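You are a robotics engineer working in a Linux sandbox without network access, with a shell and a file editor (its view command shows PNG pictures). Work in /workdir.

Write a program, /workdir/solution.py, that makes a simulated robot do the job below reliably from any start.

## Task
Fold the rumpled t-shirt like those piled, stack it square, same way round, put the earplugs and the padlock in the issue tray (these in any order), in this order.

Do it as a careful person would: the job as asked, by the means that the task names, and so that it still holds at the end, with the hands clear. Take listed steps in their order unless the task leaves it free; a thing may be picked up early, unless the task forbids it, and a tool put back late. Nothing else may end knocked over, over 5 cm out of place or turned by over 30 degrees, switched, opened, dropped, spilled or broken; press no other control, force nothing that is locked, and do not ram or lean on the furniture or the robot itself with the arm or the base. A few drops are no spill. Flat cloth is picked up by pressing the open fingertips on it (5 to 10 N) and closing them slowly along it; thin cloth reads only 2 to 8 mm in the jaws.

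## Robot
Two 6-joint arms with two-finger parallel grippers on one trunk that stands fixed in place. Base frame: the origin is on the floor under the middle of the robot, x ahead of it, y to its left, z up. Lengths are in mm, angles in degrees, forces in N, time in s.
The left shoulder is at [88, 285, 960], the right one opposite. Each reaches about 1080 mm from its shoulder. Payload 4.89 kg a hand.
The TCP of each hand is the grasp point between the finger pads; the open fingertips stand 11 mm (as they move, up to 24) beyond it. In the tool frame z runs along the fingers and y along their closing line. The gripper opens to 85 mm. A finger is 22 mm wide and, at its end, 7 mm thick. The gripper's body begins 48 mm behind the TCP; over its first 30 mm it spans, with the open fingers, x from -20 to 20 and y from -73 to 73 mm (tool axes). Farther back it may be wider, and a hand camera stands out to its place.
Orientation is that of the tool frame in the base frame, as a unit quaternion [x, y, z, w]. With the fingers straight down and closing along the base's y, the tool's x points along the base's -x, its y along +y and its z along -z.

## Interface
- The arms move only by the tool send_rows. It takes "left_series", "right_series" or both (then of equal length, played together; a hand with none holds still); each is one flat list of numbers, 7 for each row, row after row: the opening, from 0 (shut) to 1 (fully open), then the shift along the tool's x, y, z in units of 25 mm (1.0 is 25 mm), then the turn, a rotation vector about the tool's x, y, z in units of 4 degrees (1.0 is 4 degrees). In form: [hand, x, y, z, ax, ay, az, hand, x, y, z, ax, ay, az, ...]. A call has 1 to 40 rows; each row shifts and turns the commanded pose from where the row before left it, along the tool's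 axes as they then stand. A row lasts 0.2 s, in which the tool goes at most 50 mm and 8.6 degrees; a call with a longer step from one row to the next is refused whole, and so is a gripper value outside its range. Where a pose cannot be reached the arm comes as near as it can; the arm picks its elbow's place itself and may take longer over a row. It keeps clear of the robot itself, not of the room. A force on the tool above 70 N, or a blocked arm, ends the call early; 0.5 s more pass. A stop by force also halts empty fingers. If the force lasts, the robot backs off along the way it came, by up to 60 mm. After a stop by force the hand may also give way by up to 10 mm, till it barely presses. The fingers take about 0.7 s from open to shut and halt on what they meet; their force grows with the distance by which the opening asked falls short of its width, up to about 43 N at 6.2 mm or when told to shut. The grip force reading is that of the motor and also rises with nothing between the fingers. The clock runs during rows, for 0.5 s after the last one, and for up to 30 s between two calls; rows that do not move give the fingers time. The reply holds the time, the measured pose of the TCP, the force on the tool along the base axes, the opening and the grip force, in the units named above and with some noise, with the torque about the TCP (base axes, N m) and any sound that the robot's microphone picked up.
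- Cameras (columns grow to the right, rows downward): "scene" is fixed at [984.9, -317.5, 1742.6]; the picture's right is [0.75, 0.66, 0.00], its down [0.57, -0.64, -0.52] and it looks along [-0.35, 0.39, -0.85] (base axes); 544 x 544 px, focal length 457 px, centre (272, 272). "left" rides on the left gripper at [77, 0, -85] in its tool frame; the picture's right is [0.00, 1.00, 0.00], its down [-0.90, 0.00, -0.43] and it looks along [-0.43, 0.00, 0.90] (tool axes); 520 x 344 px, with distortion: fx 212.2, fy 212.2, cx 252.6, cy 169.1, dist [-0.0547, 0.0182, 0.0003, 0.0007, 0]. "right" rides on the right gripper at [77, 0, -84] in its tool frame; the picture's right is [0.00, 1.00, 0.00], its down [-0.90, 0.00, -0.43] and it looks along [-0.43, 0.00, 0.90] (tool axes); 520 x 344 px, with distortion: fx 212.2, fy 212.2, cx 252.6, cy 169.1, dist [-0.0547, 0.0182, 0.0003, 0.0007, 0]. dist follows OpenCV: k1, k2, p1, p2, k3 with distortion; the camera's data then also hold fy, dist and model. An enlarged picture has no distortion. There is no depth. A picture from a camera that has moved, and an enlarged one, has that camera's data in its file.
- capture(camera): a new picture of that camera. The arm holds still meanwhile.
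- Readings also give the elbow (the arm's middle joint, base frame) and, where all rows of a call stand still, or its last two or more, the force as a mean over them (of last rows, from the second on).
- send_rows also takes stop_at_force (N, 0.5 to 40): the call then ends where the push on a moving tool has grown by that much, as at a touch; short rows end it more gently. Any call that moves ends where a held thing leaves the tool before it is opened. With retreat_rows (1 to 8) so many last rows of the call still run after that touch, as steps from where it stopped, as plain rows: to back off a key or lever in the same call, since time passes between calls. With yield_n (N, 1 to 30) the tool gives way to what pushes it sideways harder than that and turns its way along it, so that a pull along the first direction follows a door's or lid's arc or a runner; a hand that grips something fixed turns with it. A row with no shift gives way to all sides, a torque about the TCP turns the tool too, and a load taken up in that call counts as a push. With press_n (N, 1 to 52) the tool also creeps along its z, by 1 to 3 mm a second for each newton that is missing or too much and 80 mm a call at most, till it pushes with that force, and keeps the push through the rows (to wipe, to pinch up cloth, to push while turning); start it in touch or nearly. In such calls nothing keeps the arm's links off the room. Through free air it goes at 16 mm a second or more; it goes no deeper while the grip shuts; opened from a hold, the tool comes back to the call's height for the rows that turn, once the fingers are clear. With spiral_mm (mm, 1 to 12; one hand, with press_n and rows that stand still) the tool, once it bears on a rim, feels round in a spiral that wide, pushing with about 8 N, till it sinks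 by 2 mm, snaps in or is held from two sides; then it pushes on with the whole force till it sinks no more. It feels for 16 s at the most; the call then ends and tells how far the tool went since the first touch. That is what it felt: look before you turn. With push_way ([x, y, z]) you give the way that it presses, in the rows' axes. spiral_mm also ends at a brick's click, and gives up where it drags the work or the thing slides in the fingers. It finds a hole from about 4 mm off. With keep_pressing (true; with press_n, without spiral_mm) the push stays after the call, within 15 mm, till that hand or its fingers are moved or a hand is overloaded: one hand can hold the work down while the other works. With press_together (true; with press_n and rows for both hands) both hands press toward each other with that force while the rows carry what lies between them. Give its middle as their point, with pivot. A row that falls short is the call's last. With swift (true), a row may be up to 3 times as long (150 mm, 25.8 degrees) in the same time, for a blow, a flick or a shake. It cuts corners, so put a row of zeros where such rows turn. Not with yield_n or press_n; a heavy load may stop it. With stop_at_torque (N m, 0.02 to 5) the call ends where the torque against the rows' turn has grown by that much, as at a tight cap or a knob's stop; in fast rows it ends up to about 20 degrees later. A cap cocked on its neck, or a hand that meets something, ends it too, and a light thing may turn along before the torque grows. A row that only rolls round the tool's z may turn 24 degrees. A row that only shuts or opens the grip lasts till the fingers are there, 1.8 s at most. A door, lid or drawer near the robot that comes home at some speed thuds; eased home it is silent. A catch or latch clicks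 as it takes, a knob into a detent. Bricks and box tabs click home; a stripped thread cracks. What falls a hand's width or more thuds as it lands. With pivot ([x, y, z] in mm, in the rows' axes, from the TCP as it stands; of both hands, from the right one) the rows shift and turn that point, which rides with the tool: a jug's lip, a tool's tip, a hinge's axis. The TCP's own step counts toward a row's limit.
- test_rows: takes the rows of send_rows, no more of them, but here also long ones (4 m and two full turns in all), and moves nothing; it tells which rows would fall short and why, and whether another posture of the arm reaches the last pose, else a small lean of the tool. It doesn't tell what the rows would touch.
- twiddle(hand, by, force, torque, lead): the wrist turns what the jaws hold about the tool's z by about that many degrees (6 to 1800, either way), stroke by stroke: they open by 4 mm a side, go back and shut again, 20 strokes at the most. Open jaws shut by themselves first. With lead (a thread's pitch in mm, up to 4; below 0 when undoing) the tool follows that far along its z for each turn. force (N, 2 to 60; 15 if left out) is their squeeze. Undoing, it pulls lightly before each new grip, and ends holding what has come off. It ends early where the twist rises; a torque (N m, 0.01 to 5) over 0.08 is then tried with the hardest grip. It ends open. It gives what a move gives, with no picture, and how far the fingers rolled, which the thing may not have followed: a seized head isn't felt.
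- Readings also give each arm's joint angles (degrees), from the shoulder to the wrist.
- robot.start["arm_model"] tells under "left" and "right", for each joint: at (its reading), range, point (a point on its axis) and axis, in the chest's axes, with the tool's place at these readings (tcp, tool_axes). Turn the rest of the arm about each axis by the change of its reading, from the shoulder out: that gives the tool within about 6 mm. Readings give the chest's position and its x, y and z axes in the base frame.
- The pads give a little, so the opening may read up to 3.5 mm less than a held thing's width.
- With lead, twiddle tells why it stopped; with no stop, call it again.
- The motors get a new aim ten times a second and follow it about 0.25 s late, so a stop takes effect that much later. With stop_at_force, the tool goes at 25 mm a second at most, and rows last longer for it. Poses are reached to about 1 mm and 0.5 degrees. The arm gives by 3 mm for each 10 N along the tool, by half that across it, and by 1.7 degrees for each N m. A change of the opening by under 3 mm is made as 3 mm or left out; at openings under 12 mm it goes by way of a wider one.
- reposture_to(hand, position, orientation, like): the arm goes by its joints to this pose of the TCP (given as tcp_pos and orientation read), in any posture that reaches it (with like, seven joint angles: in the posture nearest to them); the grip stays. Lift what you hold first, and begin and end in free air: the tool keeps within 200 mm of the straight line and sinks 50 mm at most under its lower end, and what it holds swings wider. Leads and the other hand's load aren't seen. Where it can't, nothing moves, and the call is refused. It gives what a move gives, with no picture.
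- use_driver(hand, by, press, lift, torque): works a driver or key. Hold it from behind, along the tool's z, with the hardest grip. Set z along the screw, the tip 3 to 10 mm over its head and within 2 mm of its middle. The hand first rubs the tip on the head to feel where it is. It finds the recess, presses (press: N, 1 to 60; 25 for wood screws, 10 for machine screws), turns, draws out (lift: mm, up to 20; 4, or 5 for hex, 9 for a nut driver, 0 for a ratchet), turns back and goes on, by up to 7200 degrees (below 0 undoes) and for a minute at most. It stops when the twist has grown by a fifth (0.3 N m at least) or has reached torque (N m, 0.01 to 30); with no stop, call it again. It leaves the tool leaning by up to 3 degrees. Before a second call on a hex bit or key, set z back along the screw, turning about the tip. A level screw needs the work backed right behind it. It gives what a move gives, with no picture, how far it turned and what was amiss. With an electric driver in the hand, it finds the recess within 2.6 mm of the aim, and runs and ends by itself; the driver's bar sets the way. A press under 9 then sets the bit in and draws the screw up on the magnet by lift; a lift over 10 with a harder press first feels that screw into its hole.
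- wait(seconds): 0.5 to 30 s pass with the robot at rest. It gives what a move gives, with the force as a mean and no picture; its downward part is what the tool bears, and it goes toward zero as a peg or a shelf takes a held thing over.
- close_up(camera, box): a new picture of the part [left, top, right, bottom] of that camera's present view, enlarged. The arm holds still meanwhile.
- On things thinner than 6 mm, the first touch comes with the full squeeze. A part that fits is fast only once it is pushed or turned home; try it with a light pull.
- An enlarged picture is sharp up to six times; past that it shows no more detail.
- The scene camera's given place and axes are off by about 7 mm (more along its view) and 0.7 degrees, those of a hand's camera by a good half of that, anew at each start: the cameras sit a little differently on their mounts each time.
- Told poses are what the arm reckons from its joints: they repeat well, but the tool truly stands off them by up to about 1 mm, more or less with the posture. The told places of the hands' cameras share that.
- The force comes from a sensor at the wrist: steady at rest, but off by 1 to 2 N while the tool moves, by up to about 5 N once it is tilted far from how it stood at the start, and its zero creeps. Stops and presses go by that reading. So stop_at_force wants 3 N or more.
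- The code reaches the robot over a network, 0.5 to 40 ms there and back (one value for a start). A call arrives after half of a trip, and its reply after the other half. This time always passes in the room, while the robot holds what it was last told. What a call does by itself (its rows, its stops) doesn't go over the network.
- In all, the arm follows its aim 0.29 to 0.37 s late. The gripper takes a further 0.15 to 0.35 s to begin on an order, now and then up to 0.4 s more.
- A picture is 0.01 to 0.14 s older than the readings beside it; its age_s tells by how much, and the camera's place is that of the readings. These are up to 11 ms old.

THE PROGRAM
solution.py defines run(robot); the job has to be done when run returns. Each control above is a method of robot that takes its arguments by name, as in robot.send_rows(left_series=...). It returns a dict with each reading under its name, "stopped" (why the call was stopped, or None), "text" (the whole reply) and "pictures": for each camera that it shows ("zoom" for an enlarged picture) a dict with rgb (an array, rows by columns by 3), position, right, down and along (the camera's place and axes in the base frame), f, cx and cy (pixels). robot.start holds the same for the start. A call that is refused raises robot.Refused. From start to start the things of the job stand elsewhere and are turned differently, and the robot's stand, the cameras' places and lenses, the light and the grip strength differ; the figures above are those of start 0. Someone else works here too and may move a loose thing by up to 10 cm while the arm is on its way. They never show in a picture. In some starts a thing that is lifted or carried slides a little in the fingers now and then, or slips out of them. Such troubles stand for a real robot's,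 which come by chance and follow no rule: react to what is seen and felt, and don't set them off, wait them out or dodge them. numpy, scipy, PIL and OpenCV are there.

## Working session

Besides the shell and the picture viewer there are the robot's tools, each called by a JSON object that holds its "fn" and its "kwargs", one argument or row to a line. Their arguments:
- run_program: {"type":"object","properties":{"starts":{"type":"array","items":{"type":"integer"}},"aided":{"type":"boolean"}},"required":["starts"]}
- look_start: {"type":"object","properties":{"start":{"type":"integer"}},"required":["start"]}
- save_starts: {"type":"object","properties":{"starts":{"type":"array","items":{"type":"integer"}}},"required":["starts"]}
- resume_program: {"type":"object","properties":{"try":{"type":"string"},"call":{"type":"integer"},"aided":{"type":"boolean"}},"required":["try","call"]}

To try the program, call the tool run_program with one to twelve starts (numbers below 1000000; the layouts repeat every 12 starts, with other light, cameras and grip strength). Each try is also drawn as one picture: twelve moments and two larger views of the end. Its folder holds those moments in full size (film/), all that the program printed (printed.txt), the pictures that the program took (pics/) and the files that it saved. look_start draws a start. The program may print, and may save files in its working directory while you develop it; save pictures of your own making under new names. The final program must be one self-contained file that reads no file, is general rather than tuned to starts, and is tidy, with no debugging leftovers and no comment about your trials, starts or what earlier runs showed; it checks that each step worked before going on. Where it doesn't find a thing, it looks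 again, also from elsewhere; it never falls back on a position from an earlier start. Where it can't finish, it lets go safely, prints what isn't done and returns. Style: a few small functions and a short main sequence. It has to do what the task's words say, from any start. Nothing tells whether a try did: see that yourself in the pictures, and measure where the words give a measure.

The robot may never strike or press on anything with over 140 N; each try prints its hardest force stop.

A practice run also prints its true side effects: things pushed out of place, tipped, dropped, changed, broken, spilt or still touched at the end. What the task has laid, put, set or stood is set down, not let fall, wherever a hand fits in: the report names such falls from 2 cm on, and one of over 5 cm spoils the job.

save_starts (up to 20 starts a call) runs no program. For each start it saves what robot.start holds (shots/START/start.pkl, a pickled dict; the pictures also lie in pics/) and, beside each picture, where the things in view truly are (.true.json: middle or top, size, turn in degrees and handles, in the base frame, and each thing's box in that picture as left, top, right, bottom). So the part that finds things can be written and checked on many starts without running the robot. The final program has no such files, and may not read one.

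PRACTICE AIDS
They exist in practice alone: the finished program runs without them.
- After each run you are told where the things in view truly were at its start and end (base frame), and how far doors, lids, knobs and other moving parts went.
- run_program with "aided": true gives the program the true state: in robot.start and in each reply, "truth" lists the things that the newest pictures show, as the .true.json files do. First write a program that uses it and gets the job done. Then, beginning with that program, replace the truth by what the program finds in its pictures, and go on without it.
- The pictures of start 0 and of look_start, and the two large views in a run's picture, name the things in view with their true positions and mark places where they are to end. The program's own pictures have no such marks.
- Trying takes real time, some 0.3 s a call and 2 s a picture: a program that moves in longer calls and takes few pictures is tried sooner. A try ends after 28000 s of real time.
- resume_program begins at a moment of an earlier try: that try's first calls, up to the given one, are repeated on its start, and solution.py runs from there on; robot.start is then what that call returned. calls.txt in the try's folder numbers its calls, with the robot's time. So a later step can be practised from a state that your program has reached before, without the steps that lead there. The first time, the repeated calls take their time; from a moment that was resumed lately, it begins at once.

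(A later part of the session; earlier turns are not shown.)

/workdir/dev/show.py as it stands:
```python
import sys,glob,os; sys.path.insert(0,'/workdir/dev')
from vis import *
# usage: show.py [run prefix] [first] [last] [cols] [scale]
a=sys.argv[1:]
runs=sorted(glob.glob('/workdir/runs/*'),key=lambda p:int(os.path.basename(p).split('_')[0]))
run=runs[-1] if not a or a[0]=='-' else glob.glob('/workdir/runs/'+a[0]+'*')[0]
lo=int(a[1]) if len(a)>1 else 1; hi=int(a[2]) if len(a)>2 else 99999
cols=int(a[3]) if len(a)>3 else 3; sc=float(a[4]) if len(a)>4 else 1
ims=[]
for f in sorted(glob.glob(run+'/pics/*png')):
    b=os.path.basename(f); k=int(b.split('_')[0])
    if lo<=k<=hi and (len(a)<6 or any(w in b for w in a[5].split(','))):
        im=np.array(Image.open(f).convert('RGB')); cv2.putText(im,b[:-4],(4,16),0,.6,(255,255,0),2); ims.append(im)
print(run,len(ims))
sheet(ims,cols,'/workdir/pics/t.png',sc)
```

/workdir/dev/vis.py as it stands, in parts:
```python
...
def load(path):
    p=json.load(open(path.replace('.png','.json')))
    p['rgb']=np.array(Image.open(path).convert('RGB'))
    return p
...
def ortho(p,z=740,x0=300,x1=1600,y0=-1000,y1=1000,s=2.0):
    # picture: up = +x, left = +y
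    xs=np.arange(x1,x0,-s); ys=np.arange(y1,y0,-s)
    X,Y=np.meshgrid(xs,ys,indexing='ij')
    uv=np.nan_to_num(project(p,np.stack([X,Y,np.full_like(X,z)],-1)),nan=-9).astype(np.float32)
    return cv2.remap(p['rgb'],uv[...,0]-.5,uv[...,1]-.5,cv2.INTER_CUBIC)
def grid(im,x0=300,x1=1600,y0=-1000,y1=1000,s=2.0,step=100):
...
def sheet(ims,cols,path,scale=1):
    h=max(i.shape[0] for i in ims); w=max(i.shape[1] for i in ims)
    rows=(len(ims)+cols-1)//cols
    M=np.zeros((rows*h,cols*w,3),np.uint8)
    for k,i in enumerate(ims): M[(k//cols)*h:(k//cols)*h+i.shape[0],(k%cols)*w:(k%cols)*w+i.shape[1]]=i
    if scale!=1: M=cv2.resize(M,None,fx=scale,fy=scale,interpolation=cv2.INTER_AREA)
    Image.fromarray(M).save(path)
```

```bash
cd /workdir; for k in 2 5; do cut -c1-230 runs/005_start$k/log.txt; done; python3 dev/show.py 005_start2 1 99 5 0.6 scene
```

```text
layout 2 style 2 var 0
{'shirt': ([821.0, 0.0, 759.0], None), 'earplugs': ([664.0, -359.0, 751.0], -95.0), 'padlock': ([679.0, -541.0, 750.0], -178.0)}
#8 item t=8.6 wall=16 | l [700, 249, 1240] F [0, -1, 0] w 85.1 g 0.2 | r [678, -525, 767] F [0, 0, 0] w 39.9 g 42.1
#13 item t=18.2 wall=30 | l [700, 249, 1240] F [-1, 0, 0] w 85.1 g 0.1 | r [664, -359, 767] F [0, 0, 0] w 38.0 g 38.6
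  stopped: stopped in row 6 (left hand): the force on the tool changed by as much as was asked; the commanded p
#19 touch t=31.5 wall=99 | l [945, 169, 767] F [0, -1, 2] w 47.2 g 0.3 | r [619, -150, 1100] F [0, 0, 0] w 84.8 g 0.0
#20 shut t=35.9 wall=192 | l [944, 169, 770] F [-1, 0, 3] w 4.3 g 35.9 | r [619, -150, 1100] F [0, 0, 0] w 84.8 g 0.1
  short: {'left': array([ 995.,  219., 1000.])} ['time: 37.3', 'left hand out of reach, approached as far as the arm can: row 4 (row 4: joint 3 at its end (1 is at the shoulder); short by 31.0 mm and 0.0 degrees)', "left joints al
#21 lifted t=37.3 wall=225 | l [950, 170, 858] F [0, 0, 0] w 4.3 g 35.7 | r [619, -150, 1100] F [0, 0, 0] w 84.8 g 0.2
     own [[755, 147, 743], [808, -59, 755], [800, 68, 741], [924, 228, 757]] neck [881, 80, 742] open 0.24 top 863.0 corners [[755, 147, 743], [736, -253, 755], [774, -262, 753], [973, 205, 846]]
  short: {'right': array([771., 128., 780.])} ['time: 39.8', 'right hand out of reach, approached as far as the arm can: row 9 (row 9: the arm would meet the other arm; short by 12.0 mm and 0.0 degrees)', "right joints allow a tur
  stopped: stopped in row 19 (right hand): the force on the tool changed by as much as was asked; the commanded
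#25 touch t=44.1 wall=351 | l [950, 170, 858] F [-1, 0, -1] w 4.3 g 34.9 | r [770, 126, 768] F [0, 0, 2] w 38.3 g 0.4
#26 shut t=52.6 wall=506 | l [950, 170, 858] F [-1, 0, 0] w 4.3 g 35.0 | r [770, 126, 770] F [0, -1, 1] w 2.6 g 43.0
  short: {'right': array([770., 126., 870.])} ['time: 53.5', 'right hand out of reach, approached as far as the arm can: row 1 (row 1: the arm would meet the other arm; short by 4.0 mm and 0.0 degrees)', "right joints allow a turn
#29 hang t=58.6 wall=629 | l [800, 179, 1370] F [-1, -8, -1] w 4.3 g 35.0 | r [800, -372, 1371] F [0, 7, 0] w 3.3 g 42.5
     own [[812, -369, 1343], [826, -350, 894], [854, 166, 836], [811, 197, 1276]] neck [766, 156, 1175] open 0.09 top 1387.0 corners [[857, 179, 923], [775, 204, 1044], [799, -375, 1339], [841, -374, 1269]]
#31 far t=61.0 wall=667 | l [1030, 178, 1330] F [-3, -6, -1] w 4.3 g 34.5 | r [1030, -373, 1331] F [0, 6, 0] w 3.3 g 42.9
     own [[1050, -368, 1308], [1088, -352, 862], [1145, 171, 816], [1071, 185, 1248]] neck [1030, 154, 1145] open 0.14 top 1364.0 corners [[1141, 181, 903], [1015, 181, 1078], [1039, -374, 1300], [1093, -377, 1242]]
#33 laid t=67.5 wall=770 | l [470, 59, 821] F [0, -7, 0] w 4.3 g 34.5 | r [470, -494, 821] F [0, 6, 0] w 3.3 g 42.6
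     own [[470, -493, 791], [903, -357, 781], [951, 103, 744], [480, 65, 711]] neck [585, 102, 725] open 0.7 top 828.0 corners [[973, 87, 742], [449, 56, 804], [465, -506, 796], [903, -357, 781]]
    spread own [[607, -460, 533], [882, -371, 781], [925, 110, 745], [594, 8, 359]] neck [619, 121, 683] open 0.47 top 790.0 corners [[621, 168, 742], [604, -460, 546], [882, -371, 781], [948, 95, 742]]
  stopped: stopped in row 6 (left hand): the force on the tool changed by as much as was asked; the commanded p
  stopped: stopped in row 6 (right hand): the force on the tool changed by as much as was asked; the commanded 
#43 touch t=81.7 wall=885 | l [837, 108, 765] F [0, 0, 1] w 42.9 g 0.5 | r [797, -342, 805] F [-1, 0, 1] w 43.2 g 0.1
#44 shut t=85.4 wall=935 | l [837, 108, 768] F [-1, 0, 1] w 3.3 g 42.6 | r [798, -342, 807] F [0, 0, 2] w 3.3 g 42.9
D 425.9182125370713
#46 hang2 t=90.4 wall=1000 | l [562, 200, 1259] F [0, 0, 0] w 3.3 g 43.0 | r [563, -227, 1260] F [0, 0, -1] w 2.6 g 43.1
  stopped: stopped in row 14 (left hand): the force on the tool changed by as much as was asked; the commanded 
#47 taut t=93.9 wall=1034 | l [562, 264, 1259] F [0, -2, -1] w 3.3 g 42.9 | r [562, -291, 1260] F [0, 3, -1] w 2.6 g 42.6
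     own [[573, -356, 839], [579, -299, 1167], [580, 264, 1164], [544, 96, 653]] neck [571, 292, 967] open 0.09 top 1250.0 corners [[568, 307, 1175], [544, 320, 1035], [541, -332, 837], [570, -359, 852]]
#50 laid2 t=102.2 wall=1140 | l [968, 200, 776] F [-1, -1, 0] w 3.3 g 43.0 | r [966, -346, 816] F [-1, 1, 0] w 2.6 g 42.8
     own [[603, -445, 720], [901, -348, 781], [915, 204, 741], [590, 31, 516]] neck [701, 241, 743] open 0.7 top 803.0 corners [[978, 222, 758], [627, 231, 762], [603, -445, 720], [964, -392, 792]]
    fold1 own [[602, -445, 721], [906, -338, 770], [916, 196, 741], [591, 33, 514]] neck [701, 241, 744] open 0.71 top 800.0 corners [[981, 216, 763], [627, 231, 762], [602, -445, 721], [971, -379, 786]]
  stopped: stopped in row 6 (left hand): the force on the tool changed by as much as was asked; the commanded p
#60 touch t=116.0 wall=1222 | l [692, 196, 765] F [0, 0, 1] w 42.2 g 0.3 | r [691, -353, 768] F [0, 0, 0] w 42.9 g 0.0
#61 shut t=138.2 wall=1364 | l [692, 195, 767] F [-1, 0, 1] w 2.0 g 43.0 | r [691, -353, 771] F [0, 0, 0] w 0.0 g 35.0
#62 tucked t=143.9 wall=1417 | l [686, 187, 779] F [1, 0, 0] w 2.0 g 42.9 | r [686, -345, 778] F [1, 0, 0] w 0.0 g 35.3
    fold2 own [[581, -298, 691], [907, -339, 759], [916, 196, 741], [727, 242, 741]] neck [700, 231, 753] open 0.58 top 794.0 corners [[679, 228, 753], [581, -298, 691], [954, -371, 781], [982, 214, 750]]
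  stopped: stopped in row 7 (left hand): the force on the tool changed by as much as was asked; the commanded p
  stopped: stopped in row 6 (right hand): the force on the tool changed by as much as was asked; the commanded 
#72 touch t=156.3 wall=1474 | l [706, -121, 765] F [0, 0, 0] w 47.2 g 0.4 | r [947, -121, 768] F [0, 0, 2] w 46.9 g 0.1
#73 shut t=165.3 wall=1547 | l [707, -121, 767] F [-1, 0, 1] w 3.3 g 42.5 | r [947, -120, 770] F [0, 1, 2] w 3.3 g 42.7
  short: {'left': array([ 826.,   -4., 1160.]), 'right': array([ 826., -238., 1160.])} ['time: 167.0', 'right hand out of reach, approached as far as the arm can: row 4 (row 4: the arm would meet the other arm; short by 5.0 mm and
#74 hang3 t=167.0 wall=1563 | l [709, -121, 873] F [0, 0, -1] w 3.3 g 41.9 | r [943, -122, 868] F [0, 0, -1] w 3.3 g 43.2
     own [[599, -195, 688], [923, -314, 742], [925, 159, 741], [733, 220, 741]] neck [706, 205, 754] open 0.5 top 868.0 corners [[706, 220, 742], [610, -240, 739], [960, -331, 742], [993, 173, 750]]
#76 far3 t=171.5 wall=1603 | l [1031, -4, 1138] F [-3, -1, -2] w 3.3 g 42.7 | r [1030, -238, 1140] F [0, 0, -1] w 3.3 g 43.4
#77 laid3 t=176.7 wall=1646 | l [665, -5, 777] F [0, -1, 0] w 3.3 g 42.6 | r [665, -237, 779] F [1, 0, 0] w 3.3 g 42.9
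    packet own [[859, 52, 742], [852, -254, 741], [966, -283, 741], [1016, 16, 749]] neck [1041, -53, 742] open 0.35 top 797.0 corners [[694, 77, 744], [665, -269, 745], [975, -328, 756], [1010, 40, 751]]
#86 push t=189.7 wall=1673 | l [701, 30, 1239] F [0, 0, 0] w 84.8 g 0.0 | r [870, -621, 774] F [0, -4, 5] w 0.0 g 33.0
[931.0, -486.0, 769.0] -> [934.0, -473.0, 769.0]
#91 end t=194.1 wall=1678 | l [701, 29, 1239] F [0, 0, 0] w 84.8 g 0.0 | r [700, -486, 1240] F [0, 0, -1] w 84.8 g 0.0
layout 5 style 2 var 1
{'shirt': ([726.0, 194.0, 759.0], None), 'earplugs': ([621.0, -187.0, 751.0], -90.0), 'padlock': ([619.0, -295.0, 750.0], -178.0), 'pile': ([860.0, -294.0, 769.0], -92.0), 'tray': ([769.0, 557.0, 757.0], -72.0), 'pile0': ([877.0, 
#8 item t=7.8 wall=14 | l [700, 250, 1240] F [-1, 0, 1] w 85.1 g 0.0 | r [618, -279, 767] F [0, 0, 0] w 40.0 g 41.4
#13 item t=17.4 wall=27 | l [700, 250, 1240] F [0, -1, 0] w 85.1 g 0.1 | r [620, -187, 767] F [0, 1, 1] w 36.8 g 40.7
  stopped: stopped in row 6 (left hand): the force on the tool changed by as much as was asked; the commanded p
#19 touch t=30.3 wall=78 | l [794, 392, 766] F [0, 0, 2] w 46.7 g 0.5 | r [620, -150, 1100] F [0, 1, -1] w 85.1 g 0.1
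#20 shut t=39.0 wall=280 | l [793, 391, 769] F [-1, 0, 3] w 7.0 g 6.6 | r [620, -151, 1100] F [0, 0, 0] w 85.1 g 0.1
#21 lifted t=41.9 wall=346 | l [842, 442, 999] F [0, -1, -1] w 4.5 g 41.1 | r [620, -150, 1100] F [0, 0, 0] w 85.1 g 0.1
     own [[596, 320, 742], [748, 176, 757], [680, 274, 741], [831, 505, 896]] neck [781, 415, 799] open 0.26 top 1003.0 corners [[830, 507, 883], [596, 320, 742], [715, 61, 743], [854, 15, 757]]
  stopped: stopped in row 6 (right hand): the force on the tool changed by as much as was asked; the commanded 
#25 touch t=46.9 wall=444 | l [842, 442, 999] F [0, -1, -1] w 4.5 g 40.8 | r [617, 307, 765] F [0, 1, 1] w 38.7 g 0.3
#26 shut t=51.2 wall=526 | l [842, 442, 999] F [0, -1, -1] w 4.5 g 40.4 | r [617, 306, 767] F [0, 0, 1] w 2.6 g 41.5
#29 hang t=57.4 wall=651 | l [799, 366, 1371] F [-1, -12, 0] w 4.5 g 40.5 | r [799, -182, 1369] F [-2, 12, -2] w 3.5 g 41.0
     own [[801, -180, 1336], [827, -174, 908], [866, 339, 831], [820, 382, 1280]] neck [766, 356, 1172] open 0.11 top 1389.0 corners [[860, 361, 875], [749, 372, 1099], [791, -185, 1345], [862, -187, 1256]]
#31 far t=59.6 wall=690 | l [959, 365, 1334] F [-1, -13, 4] w 4.5 g 40.6 | r [959, -162, 1472] F [-3, 13, -6] w 2.6 g 41.1
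     own [[979, -147, 1450], [954, -186, 1025], [1020, 208, 819], [976, 368, 1243]] neck [924, 332, 1143] open 0.13 top 1489.0 corners [[1003, 373, 1333], [921, 351, 1066], [959, -193, 1051], [1050, -145, 1025]]
#33 laid t=66.3 wall=799 | l [461, 367, 820] F [0, -10, 0] w 4.5 g 41.1 | r [462, -184, 819] F [-1, 10, -1] w 2.6 g 41.0
     own [[448, -177, 789], [814, -109, 758], [949, 261, 741], [459, 381, 722]] neck [621, 368, 742] open 0.64 top 828.0 corners [[924, 289, 744], [443, 374, 717], [444, -184, 800], [828, -147, 754]]
    spread own [[557, -169, 516], [807, -106, 756], [922, 290, 741], [540, 328, 415]] neck [598, 368, 742] open 0.46 top 776.0 corners [[922, 290, 741], [538, 359, 628], [552, -170, 529], [820, -144, 756]]
  stopped: stopped in row 6 (left hand): the force on the tool changed by as much as was asked; the commanded p
  stopped: stopped in row 6 (right hand): the force on the tool changed by as much as was asked; the commanded 
#43 touch t=80.1 wall=913 | l [836, 305, 765] F [0, 0, 1] w 42.9 g 0.4 | r [731, -61, 764] F [0, 1, 2] w 42.9 g 0.1
#44 shut t=90.9 wall=1060 | l [836, 304, 767] F [-1, 0, 2] w 3.8 g 6.2 | r [730, -60, 767] F [-1, 1, 0] w 3.2 g 40.6
D 355.36027936744824
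#46 hang2 t=96.2 wall=1130 | l [505, 389, 1260] F [0, -1, 0] w 3.8 g 4.9 | r [503, 33, 1259] F [0, 0, -1] w 3.2 g 40.8
  stopped: stopped in row 13 (right hand): the force on the tool changed by as much as was asked; the commanded
#47 taut t=99.5 wall=1165 | l [506, 444, 1259] F [0, -3, -1] w 3.8 g 5.1 | r [503, -21, 1259] F [0, 3, -1] w 3.2 g 40.7
     own [[465, -85, 852], [548, -68, 1117], [518, 451, 1161], [472, 226, 679]] neck [517, 460, 959] open 0.1 top 1253.0 corners [[516, 485, 1165], [488, 485, 1027], [485, -113, 1011], [533, -101, 1173]]
#50 laid2 t=107.6 wall=1267 | l [908, 391, 776] F [0, -1, 1] w 3.8 g 5.0 | r [910, -66, 816] F [-1, 3, -1] w 3.2 g 40.6
     own [[548, -169, 732], [817, -115, 742], [846, 400, 741], [528, 164, 538]] neck [629, 413, 742] open 0.63 top 810.0 corners [[910, 432, 759], [567, 403, 741], [548, -169, 732], [878, -150, 748]]
    fold1 own [[549, -170, 734], [817, -115, 741], [846, 399, 741], [530, 164, 535]] neck [628, 413, 742] open 0.64 top 789.0 corners [[910, 427, 762], [561, 397, 742], [549, -170, 734], [877, -149, 749]]
  stopped: stopped in row 6 (left hand): the force on the tool changed by as much as was asked; the commanded p
#60 touch t=120.5 wall=1325 | l [633, 386, 764] F [0, 0, 2] w 42.9 g 0.2 | r [634, -74, 768] F [0, 1, 0] w 42.9 g 0.0
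#61 shut t=126.2 wall=1368 | l [632, 387, 766] F [1, 0, 1] w 2.9 g 41.0 | r [634, -74, 771] F [0, 1, 0] w 0.0 g 31.7
#62 tucked t=132.8 wall=1428 | l [628, 377, 776] F [1, 0, 1] w 2.9 g 40.3 | r [629, -65, 779] F [1, 1, 0] w 0.0 g 32.4
    fold2 own [[544, -146, 725], [817, -116, 741], [845, 399, 741], [609, 421, 744]] neck [625, 399, 749] open 0.57 top 788.0 corners [[583, 415, 746], [544, -146, 725], [878, -147, 750], [905, 420, 741]]
  stopped: stopped in row 7 (left hand): the force on the tool changed by as much as was asked; the commanded p
  stopped: stopped in row 7 (right hand): the force on the tool changed by as much as was asked; the commanded 
#72 touch t=145.4 wall=1483 | l [651, 46, 764] F [0, -1, 1] w 47.4 g 0.4 | r [890, 47, 766] F [0, 1, 2] w 47.4 g 0.1
#73 shut t=150.0 wall=1525 | l [651, 45, 767] F [0, -1, 2] w 3.2 g 41.1 | r [890, 47, 768] F [0, 1, 1] w 1.9 g 34.3
#74 hang3 t=155.9 wall=1580 | l [769, 172, 1159] F [-1, -1, 0] w 3.2 g 40.6 | r [770, -62, 1160] F [-1, 2, -2] w 1.9 g 34.5
     own [[789, 226, 946], [732, -109, 909], [768, -72, 774], [829, 209, 774]] neck [816, 143, 750] open 0.15 top 1153.0 corners [[721, 213, 958], [720, -111, 915], [816, -116, 779], [817, 233, 788]]
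#76 far3 t=159.0 wall=1608 | l [1050, 173, 1140] F [-2, -1, 0] w 3.2 g 40.8 | r [1050, -61, 1140] F [-2, 1, -2] w 1.9 g 34.5
#77 laid3 t=164.3 wall=1654 | l [685, 172, 778] F [-1, -1, 0] w 3.2 g 41.2 | r [684, -60, 777] F [-1, 1, -1] w 1.9 g 34.3
    packet own [[865, 250, 742], [879, -110, 745], [1047, -93, 741], [1036, 240, 750]] neck [1006, 105, 746] open 0.39 top 799.0 corners [[1048, 248, 784], [691, 238, 761], [703, -78, 757], [1056, -148, 760]]
#86 push t=177.5 wall=1683 | l [698, 206, 1240] F [0, -1, 0] w 85.1 g 0.0 | r [800, -430, 773] F [-1, -2, 3] w 0.0 g 32.8
[860.0, -294.0, 769.0] -> [864.0, -280.0, 769.0]
#91 end t=181.7 wall=1690 | l [698, 206, 1240] F [0, 0, 0] w 85.1 g 0.0 | r [701, -295, 1239] F [0, 1, 0] w 84.8 g 0.0
/workdir/runs/005_start2 13
```

View /workdir/pics/t.png

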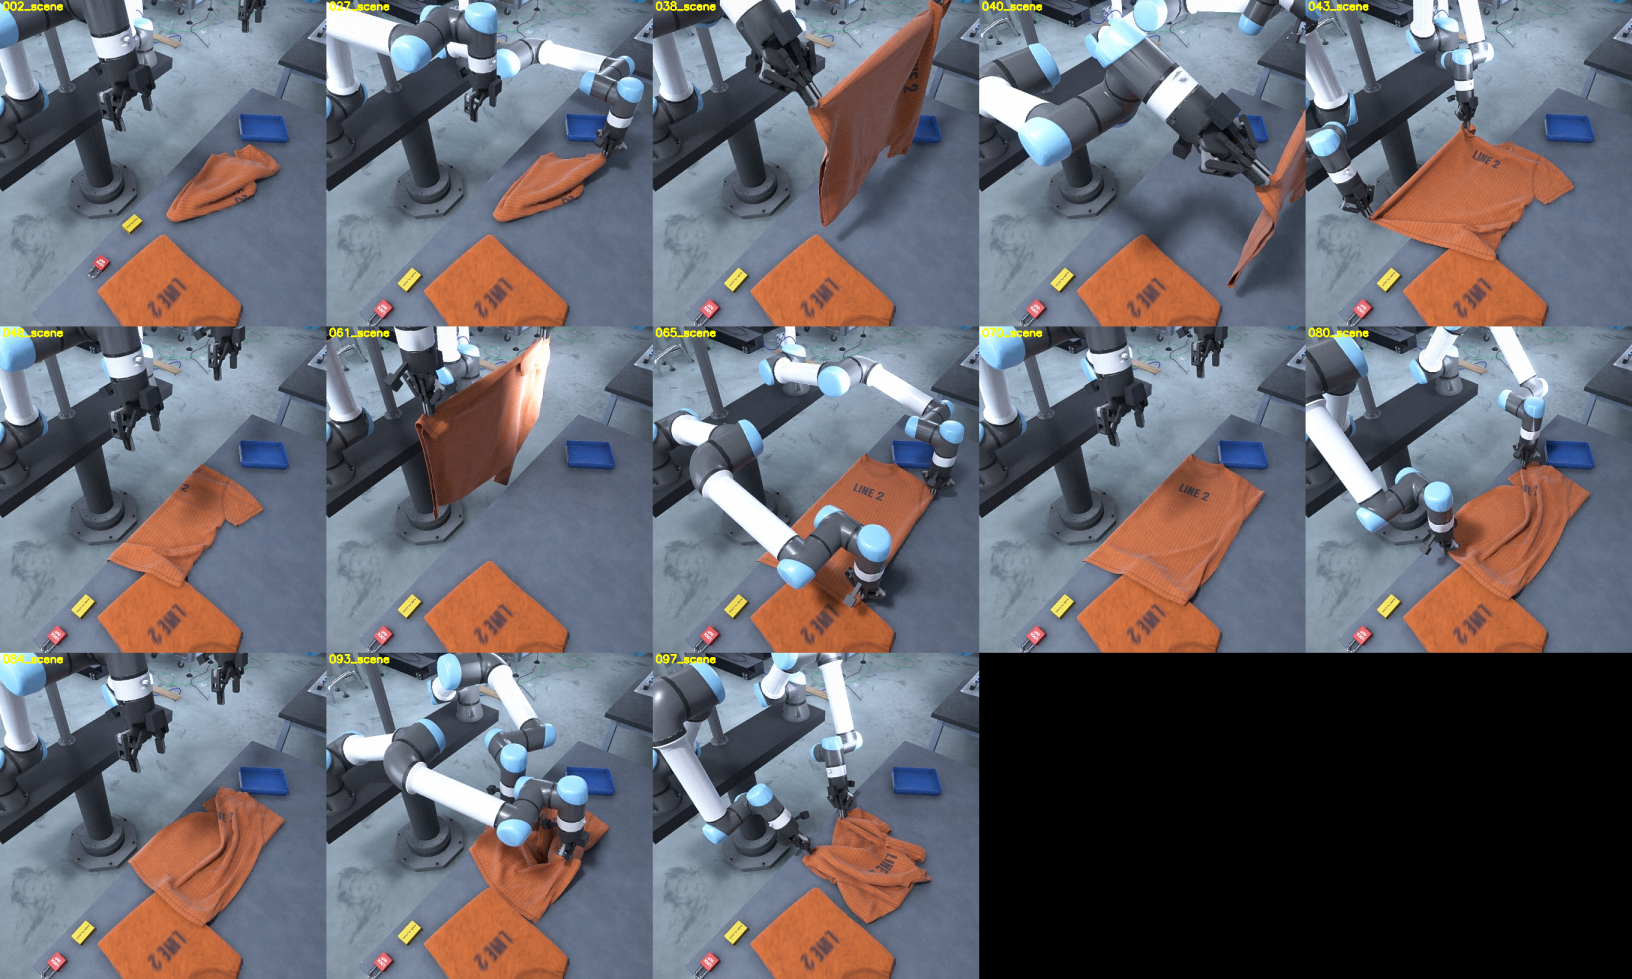

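```bash
cd /workdir; for k in 0 1 3 4 6 7 8 9 10 11; do echo "== $k"; grep -E "layout|shut|short|spread|fold1|laid t|stopped: (?!.*asked)|left the tool|above|Trace|Error" runs/005_start$k/log.txt | cut -c1-170 | head -12; done
cat > dev/stage.py <<'E'
import sys,glob,os,re; sys.path.insert(0,'/workdir/dev')
from vis import *
# usage: stage.py run cam index [cols] [scale] [ortho] : index-th picture of that camera in each start of the run
run,cam,idx=sys.argv[1],sys.argv[2],[int(i) for i in sys.argv[3].split(',')]
cols=int(sys.argv[4]) if len(sys.argv)>4 else 4; sc=float(sys.argv[5]) if len(sys.argv)>5 else 1
ims=[]
for d in sorted(glob.glob(f'/workdir/runs/{run}_*'),key=lambda p:int(re.findall(r'\d+',p)[-1])):
    fs=sorted(glob.glob(d+f'/pics/*_{cam}.png'))
    for i in idx:
        if i>=len(fs) or -i>len(fs): im=np.zeros((10,10,3),np.uint8)
        else:
            p=load(fs[i]); im=p['rgb'].copy()
            if len(sys.argv)>6: a=(500,1250,-700,600,2.6); im=grid(ortho(p,742,*a),*a)
            cv2.putText(im,os.path.basename(d)[4:]+' '+os.path.basename(fs[i])[:3],(30,26),0,.6,(255,255,255),2)
        ims.append(im)
sheet(ims,cols,'/workdir/pics/t.png',sc)
E
python3 dev/stage.py 005 scene 5 4 0.8
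```

```text
== 0
layout 0 style 0 var 0
#19 shut t=37.7 wall=235 | l [935, 334, 768] F [-2, 0, 7] w 6.4 g 9.0 | r [620, -150, 1100] F [0, 0, 0] w 82.8 g 0.1
#24 shut t=45.3 wall=369 | l [984, 385, 996] F [-1, -1, 0] w 5.6 g 6.4 | r [756, 261, 775] F [0, 0, -1] w 0.0 g 34.5
#31 laid t=61.8 wall=660 | l [481, 232, 817] F [1, 0, 1] w 5.6 g 5.3 | r [480, -324, 818] F [0, -1, -1] w 0.0 g 34.7
    spread own [[997, 289, 747], [729, 298, 742], [952, 328, 748], [616, 186, 569]] neck [647, 180, 743] open 0.23 top 790.0 corners [[961, 413, 751], [584, 306, 697], [6
#40 shut t=83.2 wall=949 | l [932, 413, 769] F [-2, 0, 7] w 2.4 g 8.3 | r [748, 398, 766] F [1, -1, -2] w 0.0 g 32.8
  short: {'left': array([ 552.,  370., 1260.]), 'right': array([ 552.,  202., 1260.])} ['time: 87.9', 'right hand out of reach, approached as far as the arm can: row 14 (
    fold1 own [[379, 395, 2], [508, 292, 1], [622, 392, 1], [648, 228, 18]] neck [671, 309, 6] open 0.26 top 85.0 corners [[688, 475, 10], [264, 419, 3], [292, 326, 13], 
#55 shut t=113.8 wall=1265 | l [679, 364, 771] F [0, 0, 0] w 0.0 g 33.4 | r [679, 64, 792] F [0, 0, 0] w 0.0 g 34.5
  short: {'left': array([676., 357., 778.]), 'right': array([676.,  72., 778.])} ['time: 116.4', 'right hand out of reach, approached as far as the arm can: row 10 (row 1
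  short: {'left': array([ 821.,  356., 1032.]), 'right': array([ 812.,   71., 1025.])} ['time: 118.6', 'right hand out of reach, approached as far as the arm can: row 1 (
  short: {'left': array([696., -43., 785.]), 'right': array([937., -43., 785.])} ['time: 124.4', 'left hand out of reach, approached as far as the arm can: row 11 (row 11
== 1
layout 1 style 1 var 0
#20 shut t=36.4 wall=189 | l [967, 184, 768] F [0, 0, 7] w 4.7 g 12.7 | r [620, -150, 1101] F [1, 0, 0] w 82.7 g 0.0
#26 shut t=45.1 wall=324 | l [1018, 234, 997] F [1, -1, -2] w 4.7 g 11.8 | r [778, 131, 766] F [-1, -1, 6] w 2.3 g 43.0
#33 laid t=60.8 wall=582 | l [470, 46, 821] F [1, -6, 0] w 3.9 g 42.3 | r [471, -506, 818] F [1, 4, 1] w 2.7 g 42.9
    spread own [[851, -525, 2], [534, -513, 2], [387, -15, 1], [973, -58, 1]] neck [720, 117, 2] open 0.8 top 32.0 corners [[791, 147, 2], [367, -37, 8], [507, -518, 2], 
== 3
layout 3 style 0 var 1
#19 shut t=36.9 wall=248 | l [877, 284, 768] F [-2, 0, 6] w 6.8 g 6.2 | r [620, -150, 1100] F [0, 0, 0] w 85.2 g 0.1
#24 shut t=45.5 wall=391 | l [926, 334, 996] F [-1, 0, 0] w 6.0 g 3.6 | r [683, 236, 766] F [-1, -1, 6] w 0.0 g 20.2
#31 laid t=62.5 wall=676 | l [489, 250, 821] F [0, 1, 2] w 5.6 g 3.4 | r [490, -304, 818] F [0, 1, 0] w 0.0 g 20.2
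    spread own [[1015, 258, 757], [782, 193, 742], [998, 259, 752], [558, 307, 680]] neck [673, 158, 742] open 0.27 top 794.0 corners [[1012, 309, 759], [533, 300, 693], 
#40 shut t=83.6 wall=992 | l [962, 338, 768] F [-1, 1, 6] w 1.6 g 24.9 | r [782, 284, 774] F [0, -3, 7] w 5.6 g 3.3
    fold1 own [[848, 292, 742], [571, 292, 701], [562, 35, 482], [609, 81, 772]] neck [525, 85, 609] open 0.35 top 787.0 corners [[914, 301, 742], [568, 303, 741], [518, 
#55 shut t=112.2 wall=1303 | l [643, 267, 767] F [-1, 1, 7] w 0.0 g 20.2 | r [643, 72, 774] F [0, 1, 6] w 1.6 g 25.1
  short: {'left': array([639., 257., 778.]), 'right': array([639.,  81., 778.])} ['time: 115.1', 'right hand out of reach, approached as far as the arm can: row 11 (row 1
  short: {'left': array([ 805.,  257., 1043.]), 'right': array([ 800.,   81., 1040.])} ['time: 117.4', 'right hand out of reach, approached as far as the arm can: row 1 (
  short: {'left': array([ 659., -303.,  785.]), 'right': array([ 900., -303.,  785.])} ['time: 124.1', 'left hand out of reach, approached as far as the arm can: row 13 (
#65 shut t=126.3 wall=1371 | l [658, -274, 858] F [0, 0, 1] w 0.0 g 18.5 | r [900, -304, 834] F [0, 0, 0] w 0.0 g 20.9
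== 4
layout 4 style 1 var 1
#20 shut t=33.0 wall=141 | l [839, 182, 768] F [-2, 0, 6] w 4.3 g 42.0 | r [620, -150, 1100] F [-1, 0, 0] w 85.2 g 0.0
#26 shut t=41.4 wall=279 | l [887, 233, 997] F [0, 0, 0] w 4.1 g 41.7 | r [666, 93, 766] F [-2, -1, 8] w 2.9 g 41.8
#33 laid t=56.5 wall=554 | l [500, 162, 823] F [0, -7, 0] w 4.3 g 42.6 | r [499, -388, 814] F [0, 8, 0] w 2.9 g 42.2
    spread own [[574, -403, 615], [842, -338, 760], [983, 60, 741], [534, 126, 490]] neck [665, 138, 742] open 0.53 top 786.0 corners [[957, 86, 745], [530, 141, 636], [5
#44 shut t=74.0 wall=737 | l [898, 79, 767] F [-2, 0, 7] w 4.8 g 7.7 | r [767, -288, 769] F [2, 1, 6] w 7.2 g 7.4
    fold1 own [[589, -373, 746], [859, -350, 741], [848, 193, 741], [553, -37, 517]] neck [631, 203, 742] open 0.66 top 794.0 corners [[897, 230, 754], [565, 199, 726], [
#61 shut t=105.3 wall=1034 | l [629, 179, 766] F [0, 0, 7] w 1.9 g 41.5 | r [630, -318, 767] F [1, 0, 7] w 1.9 g 42.2
#73 shut t=126.1 wall=1211 | l [644, -161, 764] F [-2, 2, 8] w 0.0 g 33.5 | r [885, -162, 769] F [0, 1, 7] w 3.1 g 41.4
== 6
layout 6 style 0 var 2
#19 shut t=36.0 wall=243 | l [935, 304, 768] F [-1, -1, 7] w 6.5 g 9.1 | r [619, -150, 1100] F [0, 0, 0] w 83.2 g 0.0
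#24 shut t=44.4 wall=387 | l [984, 354, 996] F [-1, 0, -1] w 4.9 g 24.7 | r [754, 240, 767] F [-1, 1, 2] w 0.0 g 19.3
#31 laid t=60.3 wall=676 | l [410, 270, 818] F [0, 0, 1] w 4.6 g 24.7 | r [411, -287, 818] F [0, 1, 0] w 0.0 g 19.2
    spread own [[900, 216, 754], [780, 209, 741], [893, 239, 754], [548, 215, 482]] neck [582, 214, 712] open 0.18 top 813.0 corners [[619, 337, 742], [540, 191, 498], [8
#40 shut t=84.2 wall=1090 | l [862, 322, 772] F [-1, 3, 7] w 7.2 g 20.6 | r [783, 299, 776] F [0, -5, 6] w 2.3 g 8.3
  short: {'left': array([920., 290., 830.]), 'right': array([920., 238., 830.])} ['time: 91.1', 'left hand out of reach, approached as far as the arm can: row 5 (row 5: t
  short: {'left': array([ 700.,  190., 1240.]), 'right': array([ 700., -190., 1240.])} ['time: 101.1', "left joints allow a turn about the tool's z of: [180.0, -160.0]", 
    fold1 own [[859, 337, 757], [604, 365, 738], [814, 330, 742], [591, 166, 584]] neck [636, 190, 741] open 0.17 top 821.0 corners [[646, 401, 754], [529, 177, 596], [87
  short: {'left': array([684., 285., 780.]), 'right': array([684., 228., 800.])} ['time: 104.3', 'right hand out of reach, approached as far as the arm can: row 12 (row 1
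#55 shut t=106.6 wall=1317 | l [679, 291, 845] F [-16, 20, 0] w 0.0 g 17.8 | r [692, 188, 868] F [16, -20, 1] w 0.0 g 18.9
  short: {'left': array([679., 277., 778.]), 'right': array([679., 236., 778.])} ['time: 107.5', 'left hand out of reach, approached as far as the arm can: row 1 (row 1: 
== 7
layout 7 style 1 var 2
#15 shut t=25.9 wall=112 | l [846, 338, 768] F [-2, 0, 7] w 4.4 g 43.1 | r [621, -151, 1100] F [0, 0, 0] w 83.2 g 0.1
#21 shut t=34.4 wall=285 | l [895, 388, 997] F [0, 0, -1] w 4.4 g 42.4 | r [678, 242, 766] F [-1, -1, 7] w 2.4 g 42.7
  short: {'left': array([380., 390., 820.]), 'right': array([ 380., -165.,  820.])} ['time: 50.0', "left hand out of reach, approached as far as the arm can: row 31 (row 
#28 laid t=50.0 wall=578 | l [420, 387, 881] F [0, -8, 0] w 4.0 g 42.1 | r [407, -163, 858] F [0, 7, 0] w 2.4 g 42.9
    spread own [[301, 16, 2], [499, 25, 2], [577, 406, 1], [394, 549, 1]] neck [538, 485, 2] open 0.36 top 75.0 corners [[385, 587, 22], [299, 14, 15], [539, 22, 2], [598
== 8
layout 8 style 2 var 2
#20 shut t=38.3 wall=259 | l [805, 275, 769] F [-1, 0, 3] w 6.8 g 5.4 | r [620, -150, 1100] F [0, 0, 0] w 82.8 g 0.1
#26 shut t=48.6 wall=432 | l [853, 326, 1000] F [0, 0, -1] w 4.4 g 37.4 | r [623, 198, 767] F [1, -1, 0] w 2.4 g 37.8
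#33 laid t=64.5 wall=696 | l [411, 257, 821] F [2, -7, 0] w 4.4 g 38.3 | r [411, -294, 820] F [0, 6, -1] w 2.4 g 38.0
    spread own [[616, -34, 2], [497, -193, 2], [319, 89, 6], [592, 345, 1]] neck [515, 297, 34] open 0.34 top 83.0 corners [[455, 322, 11], [312, 63, 10], [499, -196, 5],
== 9
layout 9 style 0 var 3
#19 shut t=36.7 wall=255 | l [1007, 271, 769] F [-1, 0, 7] w 5.8 g 5.3 | r [619, -150, 1100] F [0, 0, 0] w 85.1 g 0.1
  short: {'left': array([1054.,  322., 1000.])} ['time: 38.0', 'left hand out of reach, approached as far as the arm can: row 4 (row 4: joint 3 at its end (1 is at the sh
#24 shut t=43.5 wall=388 | l [1014, 272, 875] F [0, 0, 0] w 3.5 g 36.5 | r [836, 225, 772] F [0, -1, 1] w 0.0 g 29.8
  short: {'left': array([400., 145., 820.]), 'right': array([ 400., -410.,  820.])} ['time: 60.7', "right hand out of reach, approached as far as the arm can: row 33 (row
#31 laid t=60.7 wall=711 | l [413, 145, 838] F [0, 0, 1] w 3.5 g 37.4 | r [417, -409, 848] F [1, 0, 0] w 0.0 g 29.8
    spread own [[892, 210, 759], [701, 146, 741], [887, 179, 757], [607, 181, 408]] neck [658, 69, 614] open 0.16 top 798.0 corners [[822, 308, 770], [597, 206, 432], [65
  short: {'left': array([862., 263., 780.]), 'right': array([707., 236., 780.])} ['time: 70.4', 'right hand out of reach, approached as far as the arm can: row 12 (row 12
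#40 shut t=72.3 wall=804 | l [850, 254, 862] F [0, 0, 0] w 0.0 g 29.5 | r [708, 193, 865] F [0, 0, 0] w 0.0 g 26.5
  short: {'left': array([ 605.,  265., 1260.]), 'right': array([ 605.,  133., 1260.])} ['time: 75.8', 'right hand out of reach, approached as far as the arm can: row 9 (r
  short: {'left': array([1010.,  265.,  775.]), 'right': array([1010.,  161.,  815.])} ['time: 84.2', 'right hand out of reach, approached as far as the arm can: row 8 (r
    fold1 own [[892, 210, 759], [701, 146, 741], [887, 179, 757], [607, 181, 408]] neck [658, 69, 614] open 0.16 top 798.0 corners [[822, 308, 770], [597, 206, 432], [659
== 10
layout 10 style 1 var 3
#20 shut t=32.0 wall=161 | l [923, 402, 768] F [-1, -1, 6] w 4.9 g 26.0 | r [619, -150, 1100] F [0, 0, 0] w 83.2 g 0.0
#26 shut t=40.5 wall=306 | l [973, 453, 996] F [-1, -1, 0] w 4.3 g 25.2 | r [745, 319, 771] F [0, -1, 1] w 0.0 g 20.8
  short: {'left': array([370., 300., 820.]), 'right': array([ 370., -255.,  820.])} ['time: 57.1', "left hand out of reach, approached as far as the arm can: row 32 (row 
#33 laid t=57.1 wall=592 | l [398, 300, 864] F [-1, 0, 1] w 4.3 g 25.7 | r [394, -255, 858] F [0, -1, 1] w 0.0 g 21.1
    spread own [[823, 361, 783], [704, 341, 741], [809, 355, 782], [594, 370, 352]] neck [580, 328, 553] open 0.14 top 800.0 corners [[654, 470, 736], [560, 303, 478], [8
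#44 shut t=75.7 wall=912 | l [788, 440, 772] F [0, 1, 7] w 7.3 g 18.0 | r [714, 433, 780] F [1, -4, 1] w 1.9 g 26.0
  short: {'left': array([ 590.,  420., 1260.]), 'right': array([ 590.,  371., 1260.])} ['time: 79.6', 'right hand out of reach, approached as far as the arm can: row 6 (r
  short: {'left': array([995., 420., 775.]), 'right': array([995., 409., 815.])} ['time: 85.5', 'right hand out of reach, approached as far as the arm can: row 1 (row 1: 
  short: {'left': array([ 700.,  320., 1240.]), 'right': array([ 700.,  -60., 1240.])} ['time: 91.6', "left joints allow a turn about the tool's z of: [170.0, -170.0]", "
    fold1 own [[271, 546, 8], [621, 604, 9], [491, 598, 1], [672, 252, 10]] neck [729, 390, 10] open 0.32 top 58.0 corners [[538, 645, 13], [271, 546, 8], [641, 173, 2], 
  short: {'left': array([719., 415., 780.]), 'right': array([719., 399., 800.])} ['time: 94.2', 'right hand out of reach, approached as far as the arm can: row 9 (row 9: 
== 11
layout 11 style 2 var 3
#20 shut t=34.3 wall=177 | l [818, 196, 769] F [0, 0, 3] w 4.3 g 37.8 | r [619, -150, 1100] F [0, 0, 0] w 82.9 g 0.0
#26 shut t=49.6 wall=431 | l [867, 246, 1000] F [0, -1, -1] w 4.1 g 37.9 | r [655, 90, 768] F [0, 0, 1] w 2.9 g 38.3
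#33 laid t=65.7 wall=725 | l [411, 74, 822] F [1, -8, -1] w 4.1 g 38.3 | r [409, -479, 821] F [0, 8, 0] w 2.9 g 38.1
    spread own [[561, -423, 449], [756, -400, 765], [862, 78, 747], [542, 71, 339]] neck [571, 115, 701] open 0.4 top 774.0 corners [[586, 150, 741], [548, -424, 455], [7
#44 shut t=89.8 wall=978 | l [775, 87, 768] F [-1, 0, 3] w 4.9 g 5.4 | r [675, -360, 789] F [0, 0, 0] w 0.0 g 28.4
    fold1 own [[628, 233, 1], [573, 117, 22], [304, 282, 5], [601, 239, 5]] neck [461, 265, 2] open 0.19 top 80.0 corners [[304, 282, 5], [329, 156, 23], [609, 94, 26], [
#61 shut t=122.8 wall=1276 | l [636, 189, 764] F [0, 0, 0] w 0.0 g 30.3 | r [638, -376, 771] F [0, 0, 0] w 0.0 g 28.2
#73 shut t=146.2 wall=1311 | l [651, -86, 764] F [-1, 0, 3] w 0.0 g 30.6 | r [892, -87, 765] F [0, 0, 0] w 0.0 g 28.5
  short: {'left': array([ 772.,   30., 1160.]), 'right': array([ 772., -204., 1160.])} ['time: 149.1', 'left hand out of reach, approached as far as the arm can: row 11 (grep: warning: ? at start of expression
grep: warning: ? at start of expression
grep: warning: ? at start of expression
grep: warning: ? at start of expression
grep: warning: ? at start of expression
grep: warning: ? at start of expression
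grep: warning: ? at start of expression
grep: warning: ? at start of expression
grep: warning: ? at start of expression
grep: warning: ? at start of expression
```

View /workdir/pics/t.png

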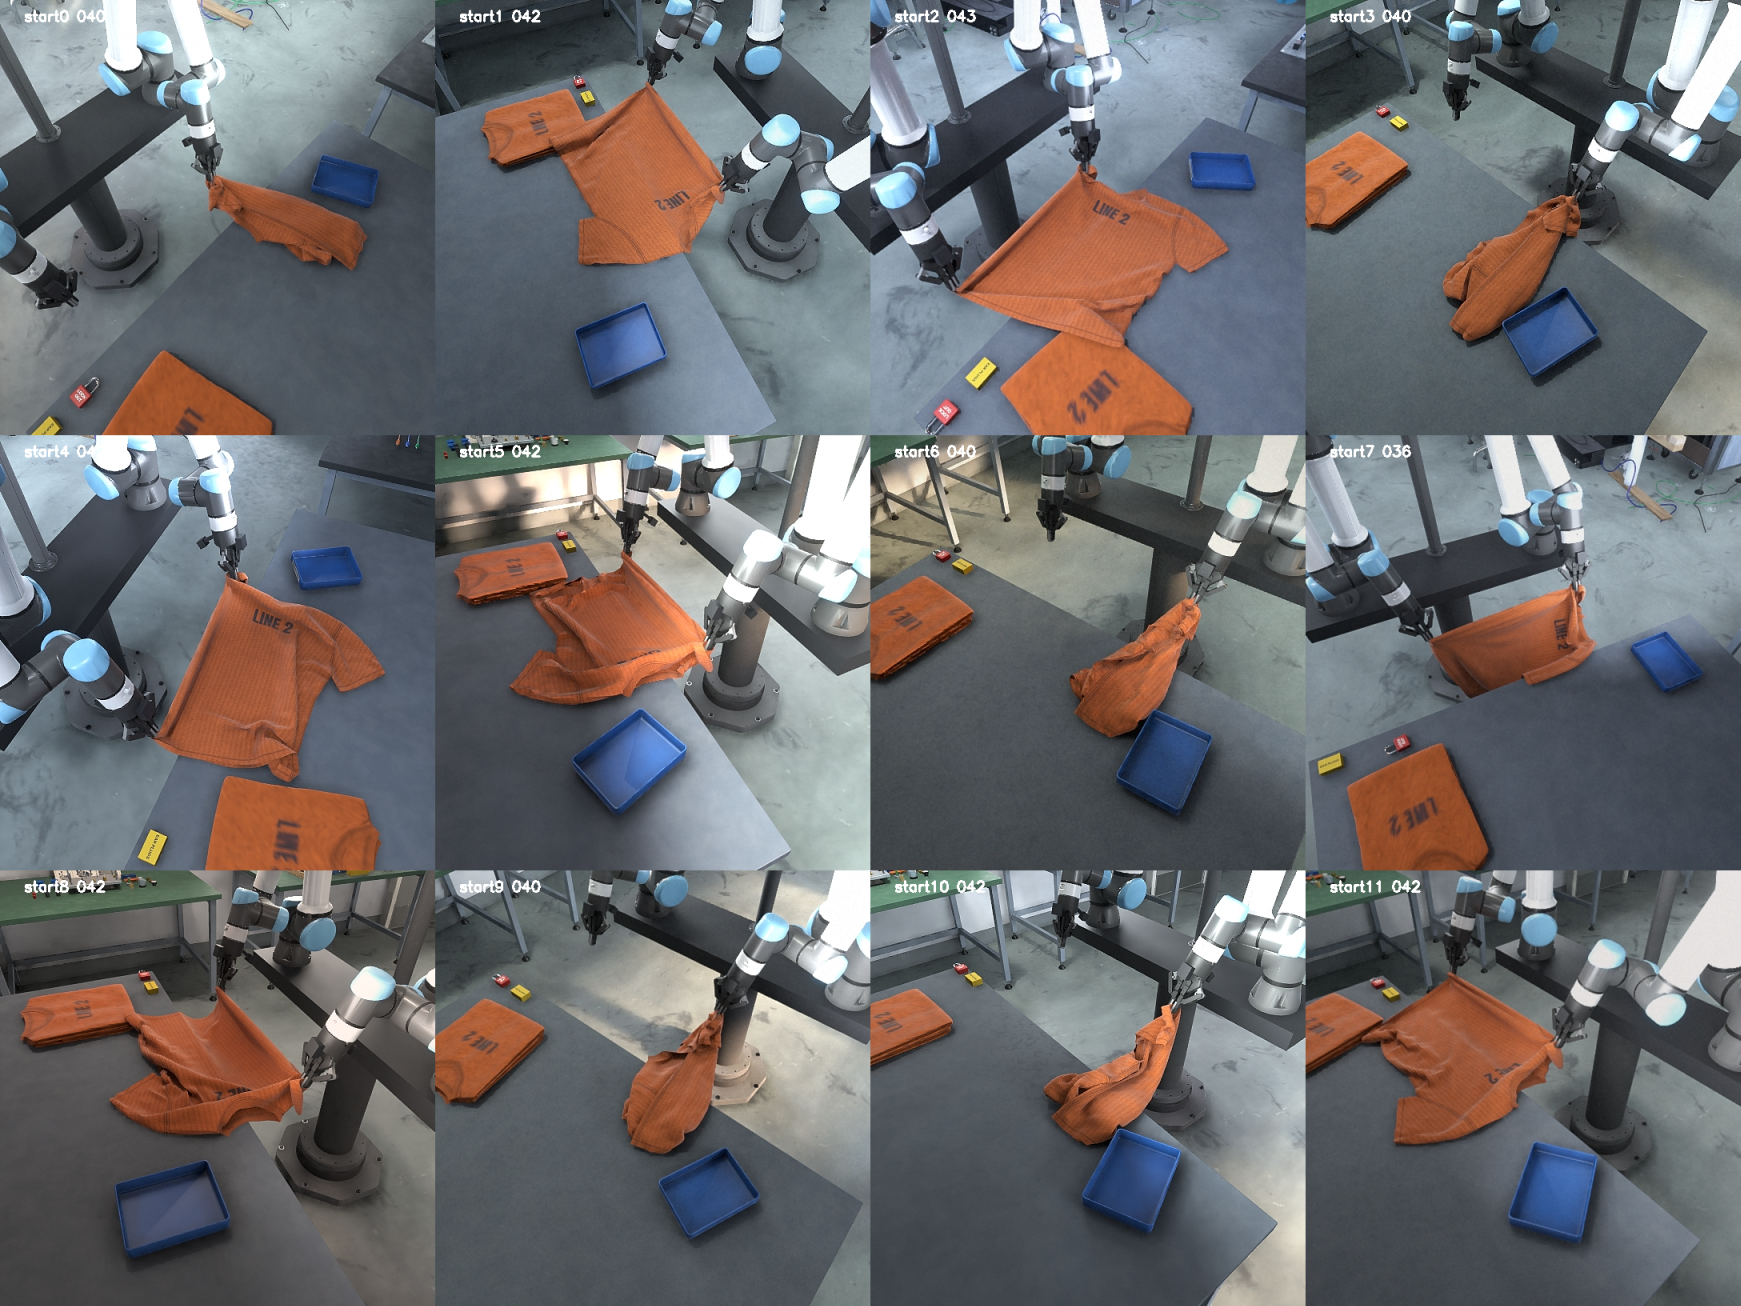

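```bash
cd /workdir; python3 - <<'E'
import sys,glob; sys.path.insert(0,'dev')
from vis import *
ims=[]
a=(500,1150,-550,450,1.7)
for k,i in [(1,5),(2,5),(2,6),(4,5),(4,6),(11,6),(2,9),(4,9),(5,9)]:
    f=sorted(glob.glob(f'runs/005_start{k}/pics/*_scene.png'))[i]
    im=grid(ortho(load(f),744,*a),*a); cv2.putText(im,f'{k} {i}',(30,30),0,.7,(255,255,255),2); ims.append(im)
sheet(ims,3,'pics/t.png')
E
```

```text
(no output)
```

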